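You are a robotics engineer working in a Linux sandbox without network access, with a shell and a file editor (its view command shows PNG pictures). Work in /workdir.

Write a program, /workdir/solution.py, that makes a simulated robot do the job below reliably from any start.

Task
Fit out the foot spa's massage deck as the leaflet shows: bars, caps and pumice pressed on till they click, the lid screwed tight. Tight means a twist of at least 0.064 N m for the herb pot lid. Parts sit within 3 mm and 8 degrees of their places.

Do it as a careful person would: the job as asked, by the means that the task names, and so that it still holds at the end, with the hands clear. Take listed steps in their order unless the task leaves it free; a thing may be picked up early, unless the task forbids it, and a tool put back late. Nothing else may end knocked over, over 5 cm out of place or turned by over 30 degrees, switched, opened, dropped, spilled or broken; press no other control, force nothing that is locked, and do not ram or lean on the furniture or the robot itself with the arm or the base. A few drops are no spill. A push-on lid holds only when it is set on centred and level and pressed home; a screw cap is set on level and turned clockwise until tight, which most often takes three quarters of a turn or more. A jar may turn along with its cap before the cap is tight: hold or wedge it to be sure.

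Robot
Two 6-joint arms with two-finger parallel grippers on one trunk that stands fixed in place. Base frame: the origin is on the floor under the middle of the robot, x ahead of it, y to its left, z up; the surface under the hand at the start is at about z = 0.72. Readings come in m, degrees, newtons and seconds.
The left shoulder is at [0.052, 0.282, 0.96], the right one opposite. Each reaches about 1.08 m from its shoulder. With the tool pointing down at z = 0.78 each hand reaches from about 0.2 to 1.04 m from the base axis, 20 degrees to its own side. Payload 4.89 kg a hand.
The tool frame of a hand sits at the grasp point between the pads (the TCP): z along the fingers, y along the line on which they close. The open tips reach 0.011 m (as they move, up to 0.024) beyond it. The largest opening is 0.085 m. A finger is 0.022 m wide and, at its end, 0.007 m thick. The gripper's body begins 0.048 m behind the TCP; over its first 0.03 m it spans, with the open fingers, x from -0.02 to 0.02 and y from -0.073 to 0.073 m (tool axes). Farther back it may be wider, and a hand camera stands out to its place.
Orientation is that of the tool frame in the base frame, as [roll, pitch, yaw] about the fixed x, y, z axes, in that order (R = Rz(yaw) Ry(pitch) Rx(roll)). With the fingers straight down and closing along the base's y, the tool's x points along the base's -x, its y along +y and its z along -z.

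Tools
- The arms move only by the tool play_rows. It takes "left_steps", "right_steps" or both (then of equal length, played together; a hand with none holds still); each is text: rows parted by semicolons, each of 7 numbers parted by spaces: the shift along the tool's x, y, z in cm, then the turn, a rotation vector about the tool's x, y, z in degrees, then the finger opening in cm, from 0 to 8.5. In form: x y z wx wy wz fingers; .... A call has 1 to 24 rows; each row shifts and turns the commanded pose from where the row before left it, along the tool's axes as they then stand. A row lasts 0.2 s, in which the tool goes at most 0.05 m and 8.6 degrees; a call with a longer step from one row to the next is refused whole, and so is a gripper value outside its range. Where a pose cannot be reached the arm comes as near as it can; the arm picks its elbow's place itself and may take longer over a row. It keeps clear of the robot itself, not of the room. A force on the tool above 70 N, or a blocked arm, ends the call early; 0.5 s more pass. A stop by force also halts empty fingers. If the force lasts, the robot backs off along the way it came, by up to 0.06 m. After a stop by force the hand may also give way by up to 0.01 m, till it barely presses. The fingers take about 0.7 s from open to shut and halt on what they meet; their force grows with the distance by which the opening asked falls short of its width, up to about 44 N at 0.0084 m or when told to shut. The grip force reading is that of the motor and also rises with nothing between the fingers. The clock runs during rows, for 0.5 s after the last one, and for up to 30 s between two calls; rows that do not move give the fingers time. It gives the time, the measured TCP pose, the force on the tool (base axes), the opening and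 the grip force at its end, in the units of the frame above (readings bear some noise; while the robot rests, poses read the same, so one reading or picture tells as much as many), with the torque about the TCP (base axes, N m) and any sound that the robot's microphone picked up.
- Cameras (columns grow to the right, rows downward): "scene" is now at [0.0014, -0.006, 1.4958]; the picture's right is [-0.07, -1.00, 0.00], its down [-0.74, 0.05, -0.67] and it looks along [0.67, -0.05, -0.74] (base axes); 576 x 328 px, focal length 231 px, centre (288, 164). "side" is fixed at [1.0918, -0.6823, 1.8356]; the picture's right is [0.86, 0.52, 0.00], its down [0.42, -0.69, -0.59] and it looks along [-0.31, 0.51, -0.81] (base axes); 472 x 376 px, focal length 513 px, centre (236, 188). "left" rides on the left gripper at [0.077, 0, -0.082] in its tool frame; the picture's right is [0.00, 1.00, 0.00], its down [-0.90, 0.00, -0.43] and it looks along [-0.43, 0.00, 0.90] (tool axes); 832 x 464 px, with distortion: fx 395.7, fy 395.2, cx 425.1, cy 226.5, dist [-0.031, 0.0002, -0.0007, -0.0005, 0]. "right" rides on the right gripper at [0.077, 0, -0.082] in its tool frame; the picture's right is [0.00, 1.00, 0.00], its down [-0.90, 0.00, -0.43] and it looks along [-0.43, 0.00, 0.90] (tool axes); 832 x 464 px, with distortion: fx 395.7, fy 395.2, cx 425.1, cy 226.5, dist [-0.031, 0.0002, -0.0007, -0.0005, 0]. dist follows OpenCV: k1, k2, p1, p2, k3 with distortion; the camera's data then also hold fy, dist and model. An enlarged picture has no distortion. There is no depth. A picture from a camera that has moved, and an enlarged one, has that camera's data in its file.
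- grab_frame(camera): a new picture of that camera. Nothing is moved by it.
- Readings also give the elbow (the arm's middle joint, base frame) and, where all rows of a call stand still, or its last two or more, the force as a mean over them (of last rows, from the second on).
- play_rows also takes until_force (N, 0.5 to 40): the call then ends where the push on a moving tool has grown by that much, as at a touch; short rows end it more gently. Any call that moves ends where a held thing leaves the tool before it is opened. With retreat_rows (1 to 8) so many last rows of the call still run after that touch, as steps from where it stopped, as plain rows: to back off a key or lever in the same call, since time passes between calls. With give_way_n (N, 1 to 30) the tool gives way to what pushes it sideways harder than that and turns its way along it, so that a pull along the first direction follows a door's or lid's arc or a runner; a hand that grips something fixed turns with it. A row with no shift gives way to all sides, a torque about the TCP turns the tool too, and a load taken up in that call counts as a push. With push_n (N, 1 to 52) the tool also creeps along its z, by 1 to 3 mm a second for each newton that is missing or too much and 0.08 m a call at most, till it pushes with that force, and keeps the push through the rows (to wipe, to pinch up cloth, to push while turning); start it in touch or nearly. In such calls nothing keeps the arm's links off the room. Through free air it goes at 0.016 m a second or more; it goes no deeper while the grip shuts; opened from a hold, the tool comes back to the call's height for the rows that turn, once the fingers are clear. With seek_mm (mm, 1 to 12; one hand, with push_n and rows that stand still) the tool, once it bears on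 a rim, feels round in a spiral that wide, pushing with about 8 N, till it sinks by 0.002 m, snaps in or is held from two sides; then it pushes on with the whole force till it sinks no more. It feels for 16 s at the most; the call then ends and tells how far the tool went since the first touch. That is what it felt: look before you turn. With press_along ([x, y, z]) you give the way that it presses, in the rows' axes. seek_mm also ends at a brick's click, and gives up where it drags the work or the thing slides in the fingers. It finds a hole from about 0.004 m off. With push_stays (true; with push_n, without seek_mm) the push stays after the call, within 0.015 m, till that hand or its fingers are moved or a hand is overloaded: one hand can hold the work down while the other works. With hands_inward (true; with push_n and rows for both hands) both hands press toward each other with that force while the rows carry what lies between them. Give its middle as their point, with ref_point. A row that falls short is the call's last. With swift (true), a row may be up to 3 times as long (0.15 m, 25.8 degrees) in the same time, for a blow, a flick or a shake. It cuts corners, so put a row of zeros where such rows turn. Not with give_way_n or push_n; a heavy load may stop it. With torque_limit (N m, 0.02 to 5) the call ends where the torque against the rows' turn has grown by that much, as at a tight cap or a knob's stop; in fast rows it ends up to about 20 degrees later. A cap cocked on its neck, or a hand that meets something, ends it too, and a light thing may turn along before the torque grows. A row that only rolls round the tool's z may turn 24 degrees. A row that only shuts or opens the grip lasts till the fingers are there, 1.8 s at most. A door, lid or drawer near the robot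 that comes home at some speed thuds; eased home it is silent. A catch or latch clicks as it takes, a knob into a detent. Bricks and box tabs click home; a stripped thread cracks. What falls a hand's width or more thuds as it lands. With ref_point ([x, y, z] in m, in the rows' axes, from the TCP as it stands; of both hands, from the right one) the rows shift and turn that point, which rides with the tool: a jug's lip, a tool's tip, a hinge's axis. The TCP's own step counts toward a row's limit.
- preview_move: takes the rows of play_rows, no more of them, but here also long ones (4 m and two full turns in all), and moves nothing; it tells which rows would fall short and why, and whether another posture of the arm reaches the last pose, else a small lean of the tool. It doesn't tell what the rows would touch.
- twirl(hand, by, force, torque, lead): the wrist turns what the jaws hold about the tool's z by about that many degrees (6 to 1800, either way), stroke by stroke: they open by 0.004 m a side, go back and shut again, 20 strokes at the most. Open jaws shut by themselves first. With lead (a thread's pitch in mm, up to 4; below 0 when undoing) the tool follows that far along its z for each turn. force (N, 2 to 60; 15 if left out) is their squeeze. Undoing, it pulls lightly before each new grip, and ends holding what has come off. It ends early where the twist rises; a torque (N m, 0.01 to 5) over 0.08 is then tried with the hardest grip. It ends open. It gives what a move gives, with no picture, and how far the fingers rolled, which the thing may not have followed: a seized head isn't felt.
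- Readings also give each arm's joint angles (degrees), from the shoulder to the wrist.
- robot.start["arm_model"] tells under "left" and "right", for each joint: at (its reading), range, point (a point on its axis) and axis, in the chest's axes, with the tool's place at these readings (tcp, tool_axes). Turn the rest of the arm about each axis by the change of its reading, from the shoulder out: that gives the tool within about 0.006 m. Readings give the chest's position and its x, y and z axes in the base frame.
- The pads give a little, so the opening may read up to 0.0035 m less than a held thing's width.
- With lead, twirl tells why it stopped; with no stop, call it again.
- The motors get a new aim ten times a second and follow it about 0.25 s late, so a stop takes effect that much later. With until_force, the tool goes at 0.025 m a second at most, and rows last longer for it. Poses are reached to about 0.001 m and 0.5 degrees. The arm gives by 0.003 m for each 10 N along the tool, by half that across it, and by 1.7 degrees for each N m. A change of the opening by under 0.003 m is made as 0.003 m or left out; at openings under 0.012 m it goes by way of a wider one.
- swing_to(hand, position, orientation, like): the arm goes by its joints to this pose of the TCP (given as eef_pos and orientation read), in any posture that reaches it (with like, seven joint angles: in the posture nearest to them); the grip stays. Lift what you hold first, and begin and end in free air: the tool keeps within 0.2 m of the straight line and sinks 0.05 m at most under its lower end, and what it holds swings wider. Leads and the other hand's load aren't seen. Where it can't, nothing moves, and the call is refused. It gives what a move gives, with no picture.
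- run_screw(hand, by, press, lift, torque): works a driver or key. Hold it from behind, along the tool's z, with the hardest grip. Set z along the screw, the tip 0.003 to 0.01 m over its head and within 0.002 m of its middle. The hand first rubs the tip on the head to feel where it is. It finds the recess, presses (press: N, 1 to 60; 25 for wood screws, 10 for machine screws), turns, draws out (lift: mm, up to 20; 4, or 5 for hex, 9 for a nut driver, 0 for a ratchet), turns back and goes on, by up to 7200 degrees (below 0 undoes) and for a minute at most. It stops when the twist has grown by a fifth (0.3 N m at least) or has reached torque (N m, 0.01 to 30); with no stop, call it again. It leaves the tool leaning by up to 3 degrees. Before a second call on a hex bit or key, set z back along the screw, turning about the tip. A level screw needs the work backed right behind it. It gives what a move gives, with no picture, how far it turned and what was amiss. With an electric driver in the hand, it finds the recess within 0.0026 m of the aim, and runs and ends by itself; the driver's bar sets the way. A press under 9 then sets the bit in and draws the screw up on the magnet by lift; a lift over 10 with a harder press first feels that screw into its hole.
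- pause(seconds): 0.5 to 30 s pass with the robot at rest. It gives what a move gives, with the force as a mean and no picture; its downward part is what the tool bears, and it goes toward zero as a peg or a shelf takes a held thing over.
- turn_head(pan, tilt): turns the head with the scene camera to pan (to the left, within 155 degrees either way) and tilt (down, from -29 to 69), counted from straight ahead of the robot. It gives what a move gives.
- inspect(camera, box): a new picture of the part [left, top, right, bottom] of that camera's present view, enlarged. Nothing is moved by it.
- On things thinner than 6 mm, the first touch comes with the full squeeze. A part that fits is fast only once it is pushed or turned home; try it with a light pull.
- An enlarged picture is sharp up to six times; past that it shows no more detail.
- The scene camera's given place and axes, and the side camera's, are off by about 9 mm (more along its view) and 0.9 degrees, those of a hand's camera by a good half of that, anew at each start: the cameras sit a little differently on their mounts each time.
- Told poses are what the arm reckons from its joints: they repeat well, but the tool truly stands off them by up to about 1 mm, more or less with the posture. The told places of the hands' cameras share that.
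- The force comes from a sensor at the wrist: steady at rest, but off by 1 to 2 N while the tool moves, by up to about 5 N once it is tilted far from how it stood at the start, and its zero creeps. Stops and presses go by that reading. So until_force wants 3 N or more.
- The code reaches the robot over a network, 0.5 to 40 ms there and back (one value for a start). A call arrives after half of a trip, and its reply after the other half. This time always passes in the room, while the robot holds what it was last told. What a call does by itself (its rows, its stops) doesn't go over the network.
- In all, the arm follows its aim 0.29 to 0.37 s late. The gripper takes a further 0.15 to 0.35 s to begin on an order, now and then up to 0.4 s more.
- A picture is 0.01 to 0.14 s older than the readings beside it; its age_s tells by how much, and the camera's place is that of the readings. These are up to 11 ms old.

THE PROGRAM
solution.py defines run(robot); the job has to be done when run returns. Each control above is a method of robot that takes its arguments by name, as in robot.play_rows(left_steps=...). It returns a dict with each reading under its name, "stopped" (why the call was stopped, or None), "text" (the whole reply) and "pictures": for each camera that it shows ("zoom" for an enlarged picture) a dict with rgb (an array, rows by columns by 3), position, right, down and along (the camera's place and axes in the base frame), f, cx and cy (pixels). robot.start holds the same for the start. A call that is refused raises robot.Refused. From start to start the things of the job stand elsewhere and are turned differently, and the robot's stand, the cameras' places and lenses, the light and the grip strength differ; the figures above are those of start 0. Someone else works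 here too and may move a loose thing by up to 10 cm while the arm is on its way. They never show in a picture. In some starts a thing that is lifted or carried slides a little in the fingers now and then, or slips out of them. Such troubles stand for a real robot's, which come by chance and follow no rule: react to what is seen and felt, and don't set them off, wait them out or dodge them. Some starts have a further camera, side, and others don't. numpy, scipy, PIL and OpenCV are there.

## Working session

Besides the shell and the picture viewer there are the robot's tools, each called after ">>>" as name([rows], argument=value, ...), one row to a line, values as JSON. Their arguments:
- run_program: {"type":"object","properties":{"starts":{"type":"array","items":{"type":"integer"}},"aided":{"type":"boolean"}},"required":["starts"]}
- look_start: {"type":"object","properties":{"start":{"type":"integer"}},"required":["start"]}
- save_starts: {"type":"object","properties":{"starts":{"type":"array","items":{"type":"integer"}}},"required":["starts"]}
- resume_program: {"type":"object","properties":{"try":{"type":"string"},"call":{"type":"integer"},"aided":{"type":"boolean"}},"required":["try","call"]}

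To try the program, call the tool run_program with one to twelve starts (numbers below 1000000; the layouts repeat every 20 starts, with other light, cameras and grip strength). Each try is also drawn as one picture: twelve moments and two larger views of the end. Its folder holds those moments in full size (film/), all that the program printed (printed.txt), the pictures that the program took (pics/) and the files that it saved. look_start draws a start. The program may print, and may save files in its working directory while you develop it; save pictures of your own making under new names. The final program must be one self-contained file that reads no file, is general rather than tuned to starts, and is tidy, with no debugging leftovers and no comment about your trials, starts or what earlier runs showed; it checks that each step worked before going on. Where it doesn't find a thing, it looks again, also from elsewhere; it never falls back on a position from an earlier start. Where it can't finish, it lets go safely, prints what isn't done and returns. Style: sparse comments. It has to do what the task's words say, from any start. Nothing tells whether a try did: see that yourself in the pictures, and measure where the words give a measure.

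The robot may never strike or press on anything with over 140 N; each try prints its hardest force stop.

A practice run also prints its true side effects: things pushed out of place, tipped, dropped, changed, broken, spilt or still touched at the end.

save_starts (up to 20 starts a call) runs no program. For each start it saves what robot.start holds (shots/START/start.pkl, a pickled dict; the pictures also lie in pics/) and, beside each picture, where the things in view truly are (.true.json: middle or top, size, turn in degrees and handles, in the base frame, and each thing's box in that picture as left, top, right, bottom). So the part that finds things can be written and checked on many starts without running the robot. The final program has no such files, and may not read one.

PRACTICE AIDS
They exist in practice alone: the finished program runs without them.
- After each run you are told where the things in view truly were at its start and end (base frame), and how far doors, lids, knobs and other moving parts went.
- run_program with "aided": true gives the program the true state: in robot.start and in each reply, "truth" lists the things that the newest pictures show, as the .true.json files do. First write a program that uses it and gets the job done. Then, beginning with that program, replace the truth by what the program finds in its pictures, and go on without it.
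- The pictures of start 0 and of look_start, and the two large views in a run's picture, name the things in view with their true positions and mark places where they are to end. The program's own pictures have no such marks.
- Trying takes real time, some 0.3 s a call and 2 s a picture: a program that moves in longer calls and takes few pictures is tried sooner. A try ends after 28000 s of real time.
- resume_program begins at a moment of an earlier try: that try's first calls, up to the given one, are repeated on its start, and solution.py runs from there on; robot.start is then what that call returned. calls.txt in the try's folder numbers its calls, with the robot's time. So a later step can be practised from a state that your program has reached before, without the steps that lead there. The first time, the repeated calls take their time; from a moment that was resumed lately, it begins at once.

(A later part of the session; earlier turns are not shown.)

```bash
cd /workdir && cat src/c_vision.py src/b_models.py
```

```text
# ---------------------------------------------------------------- fitting shapes to pictures

def outline(view, shape, T, others=(), step=5.0):
    """Visible rim points of a shape (in its frame), their outward normals and colours, and the share in sight."""
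    points, normals, owners = [np.zeros((0, 3))], [np.zeros((0, 2))], []
    for k, piece in enumerate(shape):
        world = apply(T, piece.points)
        if not piece.traced or view.depth(world).min() < 0.03:
            continue
        uv = view.project(world)
        a = cv2.convexHull(np.float32(uv), returnPoints=False)[:, 0]
        b = np.roll(a, -1)
        edge = uv[b] - uv[a]
        length = np.linalg.norm(edge, axis=1) + 1e-9
        ends = np.cumsum(length)
        at = np.arange(0.3 * step, ends[-1], step)
        i = np.searchsorted(ends, at)
        t = 1 - (ends[i] - at) / length[i]
        za, zb = view.depth(world[a[i]]), view.depth(world[b[i]])
        t = (t * za / (t * za + (1 - t) * zb))[:, None]
        points.append(piece.points[a[i]] * (1 - t) + piece.points[b[i]] * t)
        normals.append(edge[i, ::-1] * [1, -1] / length[i, None])
        owners += [k] * len(i)
    points, normals, owners = np.concatenate(points), np.concatenate(normals), np.array(owners, int)
    world = apply(T, points)
    uv, depth = view.project(world), view.depth(world)
    colours = np.array([piece.colour for piece in shape])[owners]
    both = np.concatenate([uv + 2 * normals, uv - 2 * normals])
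    keep = np.ones(len(uv), bool)
    for k, piece in enumerate(shape):
        out, within = np.split(view.hit_depth(both, piece, T), 2)
        same = colours == piece.colour
        hidden = (np.minimum(out, within) < depth - 1.5 * MM) & ~same & (colours != 'hole')
        keep &= ~(hidden | (np.isfinite(out) & same)) | (owners == k)
    total = max(keep.sum(), 1)
    keep &= view.inside(uv)
    for pieces, where in (*others, *view.gripper):
        for piece in pieces if where is not T else ():
            out, within = np.split(view.hit_depth(both, piece, where), 2)
            keep &= ~((within < depth) | (out < depth - 12 * MM) | (np.isfinite(out) & (colours == piece.colour)))
    return points[keep], normals[keep], colours[keep], keep.sum() / total


def find_edges(view, world, normals, colours, reach):
    """For each rim point, the offset in pixels along its normal to the rim in the picture, and its strength."""
    n = int(np.ceil(reach))
    offsets = np.arange(-n - 4, n + 5)
    line = view.project(world)[:, None] + offsets[None, :, None] * normals[:, None]
    aside = normals[:, None, ::-1] * [1, -1]
    profile = sum(view.sample(line + k * aside) for k in (-1.5, 0, 1.5)) / 3
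    inner = (profile[:, 1:-7] + profile[:, 2:-6]) / 2
    outer = (profile[:, 6:-2] + profile[:, 7:-1]) / 2
    score = np.zeros(inner.shape[:2])
    for colour in set(colours):
        score[colours == colour] = contrast(inner[colours == colour], outer[colours == colour], colour)
    score *= view.inside(line[:, 4:-4], 2)
    slope = np.linalg.norm(profile[:, 2:] - profile[:, :-2], axis=2)
    left, mid, right = slope[:, 2:-4], slope[:, 3:-3], slope[:, 4:-2]
    peak = (mid >= left) & (mid >= right)
    best = np.argmax(score * (0.6 + 0.4 * peak) * (1 - 0.3 * (offsets[4:-4] / n) ** 2), axis=1)
    rows = np.arange(len(best))
    bend = np.minimum((left + right - 2 * mid)[rows, best], -1e-3)
    fine = np.clip(0.5 * (left - right)[rows, best] / bend, -1, 1)
    return best - n + fine, score[rows, best]


def rim_equations(view, rim, T, reach, frame):
    """Gaps (m) between a rim and the picture's edges, their rates per twist in frame, and their weights."""
    points, normals, colours, _ = rim
    world = apply(T, points)
    q = apply(inv(view.cam), world)
    scale = view.f / q[:, 2]
    offset, strength = find_edges(view, world, normals, colours, np.clip(reach * np.median(scale), 2.5, 70))
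    g = np.c_[normals, -(normals * q[:, :2]).sum(1) / q[:, 2]] @ view.cam[:3, :3].T @ frame[:3, :3]
    return offset / scale, np.c_[g, np.cross(apply(inv(frame), world), g)], strength * (strength > 0.25)


def robust_solve(gaps, rates, weights, soft, sigma, pull):
    """Least squares that discounts gaps well over soft, with a prior of the given spread around pull."""
    x = np.zeros(len(sigma))
    for width in (4, 2, 1, 1, 1):
        w = weights / (1 + ((gaps - rates @ x) / (soft * width)) ** 2) / max(soft * 2, 0.3 * MM) ** 2
        x = np.linalg.solve((rates.T * w) @ rates + np.diag(sigma ** -2), (rates.T * w) @ gaps + pull * sigma ** -2)
    return x


class Fit:
    """A shape fitted to pictures: its pose, the share of its rim in sight and the share of that which matches."""

    def __init__(self, views, shape, start, sigma, others=(), reach=4 * MM, rough=0.5 * MM):
        def equations(reach):
            blocks = [rim_equations(view, rim, T, reach, T) for view, rim in zip(views, rims) if len(rim[0])]
            return [np.concatenate(column) for column in zip(*blocks)]

        T = start
        self.pose, self.seen, self.match, self.holes, self.count = T, 0.0, 0.0, 0.0, 0
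        pixel = max(max(view.depth(T[:3, 3]), 0.05) / view.f for view in views)
        last = max(0.8 * MM, 2.5 * pixel)
        for k, reach in enumerate([reach, *np.geomspace(max(reach, last), last, 5)]):
            if k in (0, 3):
                rims = [outline(view, shape, T, others, np.clip(1.5 * MM / pixel, 3, 6)) for view in views]
            if sum(len(rim[0]) for rim in rims) < 10:
                return
            T = T @ twist(robust_solve(*equations(reach), reach / 5, sigma, untwist(inv(T) @ start)))
        gaps, _, weights = equations(last + rough)
        good = (weights > 0) & (np.abs(gaps) < rough + 0.7 * pixel)
        holes = np.concatenate([rim[2] for rim in rims]) == 'hole'
        self.pose, self.seen, self.match, self.count = T, np.mean([rim[3] for rim in rims]), good.mean(), good.sum()
        self.holes = good[holes].mean() if holes.any() else 0.0
        self.rms = np.median(np.abs(gaps[good])) / MM if good.any() else 9  #D
        self.marks = [(apply(T, rim[0]), g) for rim, g in zip(rims, np.split(good, np.cumsum([len(rim[0]) for rim in rims])))]  #D
        if len(views) == 1: views[0].marks += self.marks  #D


def best_shift(view, shape, T, others, shifts, about=None):
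    """Of the given shifts of a shape, the one that lays its rim (near a point) on the sharpest edges."""
    points, normals, _, _ = outline(view, shape, T, others, 3)
    world = apply(T, points)
    near = np.linalg.norm(world - (T[:3, 3] if about is None else about), axis=1) < 0.11
    if near.sum() < 20:
        return np.zeros(3)
    uv = view.project(world[near] + shifts[:, None])
    inner, outer = (np.log(view.sample(uv + k * normals[near]) + 10) for k in (-1, 1))
    step = np.linalg.norm(outer - inner, axis=-1)
    return shifts[(step / (step + 0.25)).mean(1).argmax()]


def fit_part(view, kind, T, others, xy, turn, reach, z=0.01):
    """Fits a level part, with this much play in mm and degrees."""
    fit = Fit([view], kind.shape, T, spread([xy, xy, z], [0.01, 0.01, 0.01 if kind.round else turn]), others, reach * MM, kind.rough)
    if kind is BAR and fit.count:
        # A bar's end looks much like its top, so the fit may have settled on the lower edge.
        shift = best_shift(view, kind.shape, fit.pose, others, np.outer(np.arange(-4, 4.05, 0.1) * MM, fit.pose[:3, 0]))
        fit = Fit([view], kind.shape, pose(shift) @ fit.pose, spread(0.001, 0.001), others, MM, kind.rough)
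    return fit


def picture_shift(before, after, mask, most=30):
    """How far, in pixels, the masked part of one picture has moved in another, and how alike the two are."""
    def grain(view):
        gx, gy = (cv2.Sobel(np.log(view.rgb + 10), -1, *axis) / 8 for axis in ((1, 0), (0, 1)))
        doubled = np.dstack([(gx * gx - gy * gy).sum(-1), (2 * gx * gy).sum(-1)])
        return np.float32(doubled / ((gx * gx + gy * gy).sum(-1, keepdims=True) + 0.04 ** 2))

    patch = grain(before) * np.float32(mask[..., None])
    field = cv2.copyMakeBorder(grain(after), most, most, most, most, cv2.BORDER_CONSTANT)
    alike = cv2.matchTemplate(field, patch, cv2.TM_CCORR) / max((patch ** 2).sum(), 1)
    row, column = np.unravel_index(alike.argmax(), alike.shape)
    return np.array([column, row]) - most, alike.max()


def calibrate(views, deck):
    """The camera's place on its mount and the deck's pose, from views of the deck and of the open fingers."""
    mount = np.eye(4)
    for reach in np.array([10, 10, 8, 6, 4, 3, 2, 1.5, 1.2]) * MM:
        blocks = []
        for view in views:
            view.cam = view.told @ mount
            for shape, T in ((DECK, deck), view.gripper[0]):
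                rim = outline(view, shape, T, step=6)
                if len(rim[0]):
                    gaps, rates, weights = rim_equations(view, rim, T, reach, view.cam)
                    to_deck = inv(deck) @ view.cam
                    force = rates[:, :3] @ to_deck[:3, :3].T
                    moment = rates[:, 3:] @ to_deck[:3, :3].T + np.cross(to_deck[:3, 3], force)
                    blocks.append((gaps, np.c_[-rates, np.c_[force, moment] * (shape is DECK)], weights))
        gaps, rates, weights = (np.concatenate(column) for column in zip(*blocks))
        x = robust_solve(gaps, rates, weights, reach / 4, np.r_[spread(8, 1.5), spread(20, [0.01, 0.01, 5])],
                         np.r_[-untwist(mount), np.zeros(6)])
        mount, deck = mount @ twist(x[:6]), deck @ twist(x[6:])
    for view in views:
        view.cam = view.told @ mount
    return mount, deck, np.mean((weights > 0) & (np.abs(gaps) < 0.8 * MM))


# ---------------------------------------------------------------- finding things

CELL = 2 * MM


def white_balance(rgb):
    """Gains that make the dark, dull parts of a picture (mat and fingers) grey."""
    _, s, v = hsv(rgb)
    dull = (s < 0.25) & (v > 30) & (v < 0.6 * np.percentile(v, 90))
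    grey = rgb[dull].mean(0) if dull.sum() > 2000 else np.ones(3)
    return grey.mean() / grey


def covered(view, things):
    mask = np.zeros(view.rgb.shape[:2], np.uint8)
    for shape, T in things:
        for piece in shape:
            world = apply(T, piece.points)
            if view.depth(world).min() > 0.012:
                cv2.fillConvexPoly(mask, cv2.convexHull(np.int32(view.project(world).round())), 1)
    return cv2.dilate(mask, np.ones((3, 3), np.uint8))


def footprint(length, width, yaw, is_round):
    """A kernel that averages over a footprint and subtracts a band round it."""
    n = int((np.hypot(length, width) / 2 + 0.014) / CELL)
    x, y = np.mgrid[-n:n + 1, -n:n + 1] * CELL
    c, s = np.cos(np.radians(yaw)), np.sin(np.radians(yaw))
    box = np.maximum(np.abs(c * x + s * y) - length / 2, np.abs(c * y - s * x) - width / 2)
    gap = np.hypot(x, y) - width / 2 if is_round else box
    core, band = gap < -0.001, (gap > 0.004) & (gap < 0.012)
    return np.float32(core / core.sum() - 0.7 * band / band.sum())


def guesses(view, colour, length, width, z, known, most=8):
    """Poses at height z where the picture, seen from above, shows a patch of this colour and size."""
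    corners = view.on_level(view.size * np.array([[0, 0], [0, 1], [1, 0], [1, 1]]), z)[:, :2]
    low, high = np.maximum(corners.min(0), view.cam[:2, 3] - 0.6), np.minimum(corners.max(0), view.cam[:2, 3] + 0.6)
    x, y = np.meshgrid(np.arange(low[0], high[0], CELL), np.arange(low[1], high[1], CELL), indexing='ij')
    uv = np.float32(view.project(np.dstack([x, y, np.full_like(x, z)])))
    rgb = view.sample(uv)
    if colour in COLOURS:
        mask = likeness(rgb, colour)
    else:
        _, s, v = hsv(rgb)
        step = np.log((v + 8) / (cv2.medianBlur(np.uint8(np.clip(v, 0, 255)), 41) + 8.0))
        mask = ramp(s, 0.3, 0.2) * np.maximum(ramp(step, 0.15, 0.4), ramp(-step, 0.06, 0.2) * (v > 70))
    blanked = cv2.remap(covered(view, known + view.gripper), uv, None, cv2.INTER_NEAREST)
    mask = np.float32(mask * view.inside(uv, 1) * (1 - blanked))
    if mask.sum() * CELL ** 2 < 0.3 * length * width:
        return []
    yaws = [0] if length == width else np.arange(0, 180, 6 if length > 0.1 else 15)
    scores = np.array([cv2.filter2D(mask, -1, footprint(length, width, a, length == width),
                                    borderType=cv2.BORDER_CONSTANT) for a in yaws])
    best, found = scores.max(0), []
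    while len(found) < most and best.max() > 0.4:
        i = np.unravel_index(best.argmax(), best.shape)
        T = pose((x[i], y[i], z), yaws[scores[(slice(None), *i)].argmax()])
        local = np.abs(np.dstack([x - x[i], y - y[i]]) @ T[:2, :2])
        best[(local[..., 0] < 0.7 * length) & (local[..., 1] < 0.8 * width + 0.004)] = 0
        found.append(T)
    return found


def find_deck(view, level):
    fits = []
    for T in guesses(view, 'deck', 0.32, 0.19, level + 0.014, [], 2):
        for turn in (90, -90):
            start = raised(T, -0.014) @ pose(yaw=turn) @ inv(PLATE)
            plate = Fit([view], DECK[:1], start, spread(25, [1, 1, 8]), reach=25 * MM)
            fits.append(Fit([view], DECK, plate.pose, spread(10, [1, 1, 2]), reach=5 * MM))
    best = max(fits, key=lambda fit: fit.count, default=None)
    return best.pose if best and best.match > 0.45 and best.seen > 0.5 else None


def fit_loose(view, kind, guess, others, level):
    """The pose of a part that stands about at guess, or None if the picture doesn't bear it out."""
    fit = max((fit_part(view, kind, guess @ pose(yaw=a), others, 10, 12, 9) for a in ((0, 45, 90, 135) if kind is PAD else (0,))),
              key=lambda f: f.match)
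    if fit.match < 0.8:
        free = fit_part(view, kind, fit.pose, others, 10, 12, 4, z=12)
        if abs(free.pose[2, 3] - level) < 0.003:
            free = fit_part(view, kind, raised(free.pose, level - free.pose[2, 3]), others, 10, 12, 4)
        if free.match > max(fit.match + 0.1, 0.78) and -0.016 < free.pose[2, 3] - level < 0.055:
            fit = free
    view.notes.append('%s m%.2f s%.2f h%.2f %s' % (kind.name, fit.match, fit.seen, fit.holes, (fit.pose[:3, 3] / MM).round(1)))  #D
    if fit.match < (0.6 if kind is PUMICE else 0.7) or fit.seen < 0.65 or (kind is BAR and fit.holes < 0.5):
        return None
    return upright(fit.pose)


def sightings(view, kind, z, known):
    """Places where the picture shows something like a part of this kind with its middle at height z."""
    known = [thing for thing in known if kind.colour == 'grey' or thing[0] is not DECK]
    return guesses(view, kind.colour, kind.length, kind.width, z, known)


def triangulate(views, kind, about, known):
    """The point where the lines of sight to a part meet, with the part's yaw; None unless two pictures show it."""
    normal, target, yaws = np.eye(3) * 0.003, about * 0.003, []
    for view in views:
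        T = min(sightings(view, kind, about[2], known), key=lambda T: apart(T, pose(about)), default=None)
        if T is not None and apart(T, pose(about)) < 0.08:
            ray = T[:3, 3] - view.cam[:3, 3]
            across = np.eye(3) - np.outer(ray, ray) / (ray @ ray)
            normal, target, yaws = normal + across, target + across @ T[:3, 3], yaws + [yaw_of(T)]
    return pose(np.linalg.solve(normal, target), yaws[len(yaws) // 2]) if len(yaws) >= min(len(views), 2) else None


def mark_seen(views, kind, T):
    """Above zero if the end with the bore or the nubs shows where T puts it, below zero if that end looks plain."""
    z, bore = np.array(kind.mark) * MM
    radius = kind.width / 2
    x, y = np.mgrid[-radius:radius:0.5 * MM, -radius:radius:0.5 * MM]
    r, face, total = np.hypot(x, y), apply(T, np.dstack([x, y, np.full_like(x, z)])), 0.0
    for view in views:
        eye = apply(inv(T), view.cam[:3, 3]) - [0, 0, z]
        facing = eye[2] / np.linalg.norm(eye) * (1 if z else -1)
        uv = np.float32(view.project(face))
        if facing < 0.15 or cv2.remap(covered(view, view.gripper), uv, None, cv2.INTER_NEAREST)[r < radius].mean() > 0.03:
            continue
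        shade = np.log(view.sample(uv).max(-1) + 8)
        if bore:
            strength = (np.percentile(shade[(r > bore) & (r < radius)], 70) - np.percentile(shade[r < bore], 30)) / 0.3
        else:
            grain = cv2.GaussianBlur(shade, (0, 0), 1.2) - cv2.GaussianBlur(shade, (0, 0), 3)
            strength = np.percentile(np.abs(grain[(r > 0.45 * radius) & (r < 0.85 * radius)]), 85) / 0.016
        total += facing * min(strength - 1, 1)
    return total


def turned_over(kind, T):
    return T @ kind.middle @ pose(roll=180) @ inv(kind.middle)


def fit_askew(views, kind, guess, others):
    """Fits a part that may lie any way up, with its middle about at guess."""
    def fitted(T, reach):
        sigma = spread(10, [0.01 if kind in ROLLERS else 25, 25, 0.01 if kind.round else 25])
        return Fit(views, kind.shape, T, sigma, others, reach * MM, kind.rough)

    if kind.long:
        angles = product((-10, 10), (-25, 0, 25), (0,))
    elif kind.round:
        angles = [(0, 0, 0), (0, 180, 0), *product(range(0, 360, 45), (35, 90, 145), (0,))]
    else:
        angles = [(yaw, *lie) for yaw in range(0, 180, 30) for lie in ((0, 0), (90, 0), (0, 90))]
    fits = sorted((fitted(guess @ pose((0, 0, 0), *turn) @ inv(kind.middle), 10) for turn in angles), key=lambda fit: -fit.count)
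    best = max((fitted(fit.pose, 4) for fit in fits[:5]), key=lambda fit: fit.match * (fit.seen > 0.4))
    if kind.long:
        return best
    both = best, fitted(fitted(turned_over(kind, best.pose), 8).pose, 3)
    if kind.mark:  #D
        views[-1].notes.append('marks %s' % [(round(mark_seen(views, kind, f.pose), 2), round(f.match, 2), round(tilt_of(f.pose))) for f in both])  #D
    return max(both, key=lambda fit: 3 * fit.match + (mark_seen(views, kind, fit.pose) if kind.mark else fit.pose[2, 2]))


# ---------------------------------------------------------------- the kit

class Kind:
    """A sort of part, in mm. Its frame lies at the middle of its foot, and the fingers close along its y."""

    def __init__(self, name, shape, size, tips, entry, squeeze=5.0, shift=0.0, rough=0.5, short=0.0, clicks=False, mark=None):
        self.name, self.shape, self.colour = name, shape, shape[0].colour
        self.length, self.width, self.height = (v * MM for v in size)
        self.round, self.long = size[0] == size[1], size[0] > 2 * size[1]
        self.tips = tips * MM        # height of the fingertips over the foot
        self.shift = shift * MM      # of the grip from the middle, along x
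        self.entry = entry * MM      # way down from first meeting the seat to home
        self.short = short * MM      # last of that way, which it doesn't go by being lowered
        self.squeeze, self.rough, self.clicks = squeeze * MM, rough * MM, clicks
        self.mark = mark             # height of the end that tells which way up it is, and the radius of its bore (0: nubs)
        self.middle = pose((0, 0, self.height / 2))
        self.points = np.concatenate([piece.points for piece in shape])


def roller(colour, profiles):
    axle = along_x([(3.2, -38.5), (3.2, 38.5)])
    return [Piece(colour, along_x(p) + [0, 0, 12.7]) for p in profiles] + [Piece('steel', axle + [0, 0, 12.7], False)]


RIB = [(10.3, -4.43), (12.3, -1.48), (13.05, 0), (12.3, 1.48), (10.3, 4.43)]
RIBBED = Kind('ribbed roller', roller('teal', [[(r, x + 8.86 * i) for r, x in RIB] for i in range(-3, 4)]),
              (62, 26, 26), tips=6, entry=20.5)
STUDDED = Kind('studded roller', roller('orange', [[(10.1, -31), (11.1, -30), (12.6, -26), (12.6, 26), (11.1, 30), (10.1, 31)]]),
               (62, 26, 26), tips=6, entry=20.5, rough=1.6)
BAR = Kind('keeper bar', [Piece('grey', brick(0, 0, 144, 16, 9.9, 10))]
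           + [Piece('hole', lathe([(3.5, 9.95), (3.5, 10.05)], x, 0, 24)) for x in (-62, 62)]
           + [Piece('side', brick(0, 0, 144, 16, 0, 9.9), False)],
           (144, 16, 10), tips=2.5, entry=8, shift=-23, squeeze=8, short=1.2, clicks=True)
DISC = Kind('heel disc', [Piece('purple', lathe([(24, 0), (24, 11.8), (23.4, 12.5)]))], (48, 48, 13), tips=3, entry=22, mark=(12.5, 0))
CAP = Kind('disc cap', [Piece('yellow', lathe([(9, 0), (9, 8), (8.4, 11.8), (4, 13.5), (0.5, 14)], n=32))],
           (18, 18, 14), tips=2.5, entry=8.6, short=2.2, clicks=True, mark=(0, 3.7))
PAD = Kind('toe pad', [Piece('pink', brick(0, 0, 40, 34, -0.2, 16.3, 1.5, True))], (40, 34, 17), tips=7.5, entry=5, squeeze=6, mark=(16.3, 0))
BASKET = Kind('herb basket', [Piece('green', lathe([(18.7, 0), (19.5, 0.9), (19.5, 29.5)]))],
              (39, 39, 30), tips=20.5, entry=18, squeeze=3, mark=(29.5, 17))
BLOCK = Kind('herb block', [Piece('brown', lathe([(13.3, 0), (14, 0.8), (14, 22.3), (12.7, 23.6)]))],
             (28, 28, 24), tips=18, entry=20, squeeze=3, short=2.8)
LID = Kind('lid', [Piece('blue', lathe([(28, 0), (28, 30.3), (27, 32.2)])), Piece('blue', lathe([(4.8, 32), (4.8, 40.5)], n=16))],
           (56, 56, 32), tips=18, entry=26, squeeze=6, short=4.5, mark=(0, 24.5))
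PUMICE = Kind('pumice', [Piece('grey', lathe([(19, 0), (19, 9), (18.5, 13.7), (14, 18.7), (1, 21.3)]))],
              (38, 38, 22), tips=2.5, entry=8.5, short=1.5, clicks=True, mark=(0, 4.8))
ROLLERS = (STUDDED, RIBBED)
KINDS = [STUDDED, RIBBED, BAR, DISC, CAP, PAD, BASKET, BLOCK, LID, PUMICE]


def deck_shape():
    """The deck's frame lies on the mat under the middle rail, with y toward the heel spindles."""
    white = []
    for x in (-80, 0, 80):
        white.append(brick(x, 0, 16, 144, 14, 27.7, 1))
        white += [brick(x, y, 16, size, 26.7, 38.6, 1) for y, size in ((-61, 22), (-23, 38), (23, 38), (61, 22))]
        white += [lathe([(3.3, 38.6), (3.3, 44.5), (2.3, 46.5)], x, y, 16) for y in (-62, 62)]
    for k in (-1, 1):
        white.append(lathe([(5.55, 14), (5.55, 26.6), (5, 27.1)], 46 * k, 108, 24))
        white.append(lathe([(3.6, 27.1), (3.6, 33.7), (2.6, 35.7)], 46 * k, 108, 16))
        white += [brick(66 * k + j * 19.3, -107, 2.8, 47.4, 14, 18.8, 0.5) for j in (-1, 1)]
        white += [brick(66 * k, -107 + j * 22.3, 41.4, 2.8, 14, 18.8, 0.5) for j in (-1, 1)]
    white.append(lathe([(23.8, 14), (23.8, 31.2), (23.1, 31.9)], 0, -141))
    return [Piece('deck', brick(0, -15, 190, 320, 1.4, 14, 4.3, True))] + [Piece('white', p) for p in white]


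DECK = deck_shape()
PLATE = pose((0, -0.015, 0))


def leaflet_steps():
    """The leaflet's steps in their order, each a list of (kind, pose on the deck)."""
    def seat(kind, x, y, z, yaw=0):
        return kind, pose(np.array([x, y, z]) * MM, yaw)

    return [[seat(RIBBED if y else STUDDED, x, y, 18.2) for x in (40, -40) for y in (0, -46, 46)],
            [seat(BAR, x, 0, 38.6, 90) for x in (80, 0, -80)],
            [seat(DISC, x, 108, 14) for x in (46, -46)],
            [seat(CAP, x, 108, 27.1) for x in (46, -46)],
            [seat(PAD, x, -107, 14, 90) for x in (66, -66)],
            [seat(BASKET, 0, -141, 14)],
            [seat(BLOCK, 0, -141, 24)],
            [seat(LID, 0, -141, 22)],
            [seat(PUMICE, 0, -141, 54.2)]]


STEPS = leaflet_steps()


def tip_depth(opening):
    """How far the fingertips reach beyond the TCP; they swing on an arc."""
    return np.sqrt(0.057 ** 2 - (opening / 2 - 0.0065) ** 2) - 0.0332


def finger_boxes(opening):
    """Half depth in x and ranges of y and z, in mm, of the links of one finger and of the hand's body."""
    w, tip = opening / 2 / MM, -tip_depth(opening) / MM
    return [(11, w, w + 6.5, tip, tip + 37), (7.5, w + 6.5, w + 13.5, tip + 7, tip + 45),
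            (15, w + 1, w + 19, tip + 36, 60), (20, 0, min(w + 42, 75), 48, 80), (9, w + 15, min(w + 40, 75), tip + 42, 60)]


def gripper_shape(opening):
    pieces = []
    w, tip = opening / 2 / MM, -tip_depth(opening) / MM
    pad = [(k * (6 + 5 * np.sin(a)), tip + 5 - 5 * np.cos(a)) for k in (-1, 1) for a in np.radians(range(0, 91, 15))]
    pad += [(-11, tip + 37), (11, tip + 37)]
    for k in (-1, 1):
        pieces.append(Piece('black', [(x, k * y, z) for x, z in pad for y in (w, w + 1.5)]))
        pieces.append(Piece('black', [(x, k * y, z) for x, z in pad for y in (w + 1.5, w + 6.5)], False))
        pieces += [Piece('black', brick(0, k * (y0 + y1) / 2, 2 * x, y1 - y0, z0, z1), False)
                   for x, y0, y1, z0, z1 in finger_boxes(opening)[1:]]
    return pieces


def finger_points(opening):
    """Points on the lower and outer faces of the fingers and the palm."""
    return MM * np.array([(a, k * b, c) for x, y0, y1, z0, z1 in finger_boxes(opening) for k in (-1, 1)
                          for a in np.linspace(-x, x, 5) for b in (y0, y1) for c in (z0, z0 + 7, z0 + 16)])


CAMERA_BODY = np.array([(x, y, z) for x, z in ((-62, 70), (-77, 78), (-92, 88), (-100, 108)) for y in (-25, -8, 8, 25)]) * MM
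HAND_BODY = np.r_[CAMERA_BODY, lathe([(40, 72), (55, 88), (55, 104), (48, 125), (48, 150), (48, 175), (48, 200)], n=20) * MM]
WRIST_JOINT = lathe([(0, -55), (25, -50), (42, -35), (55, 0)], n=10) * MM
```

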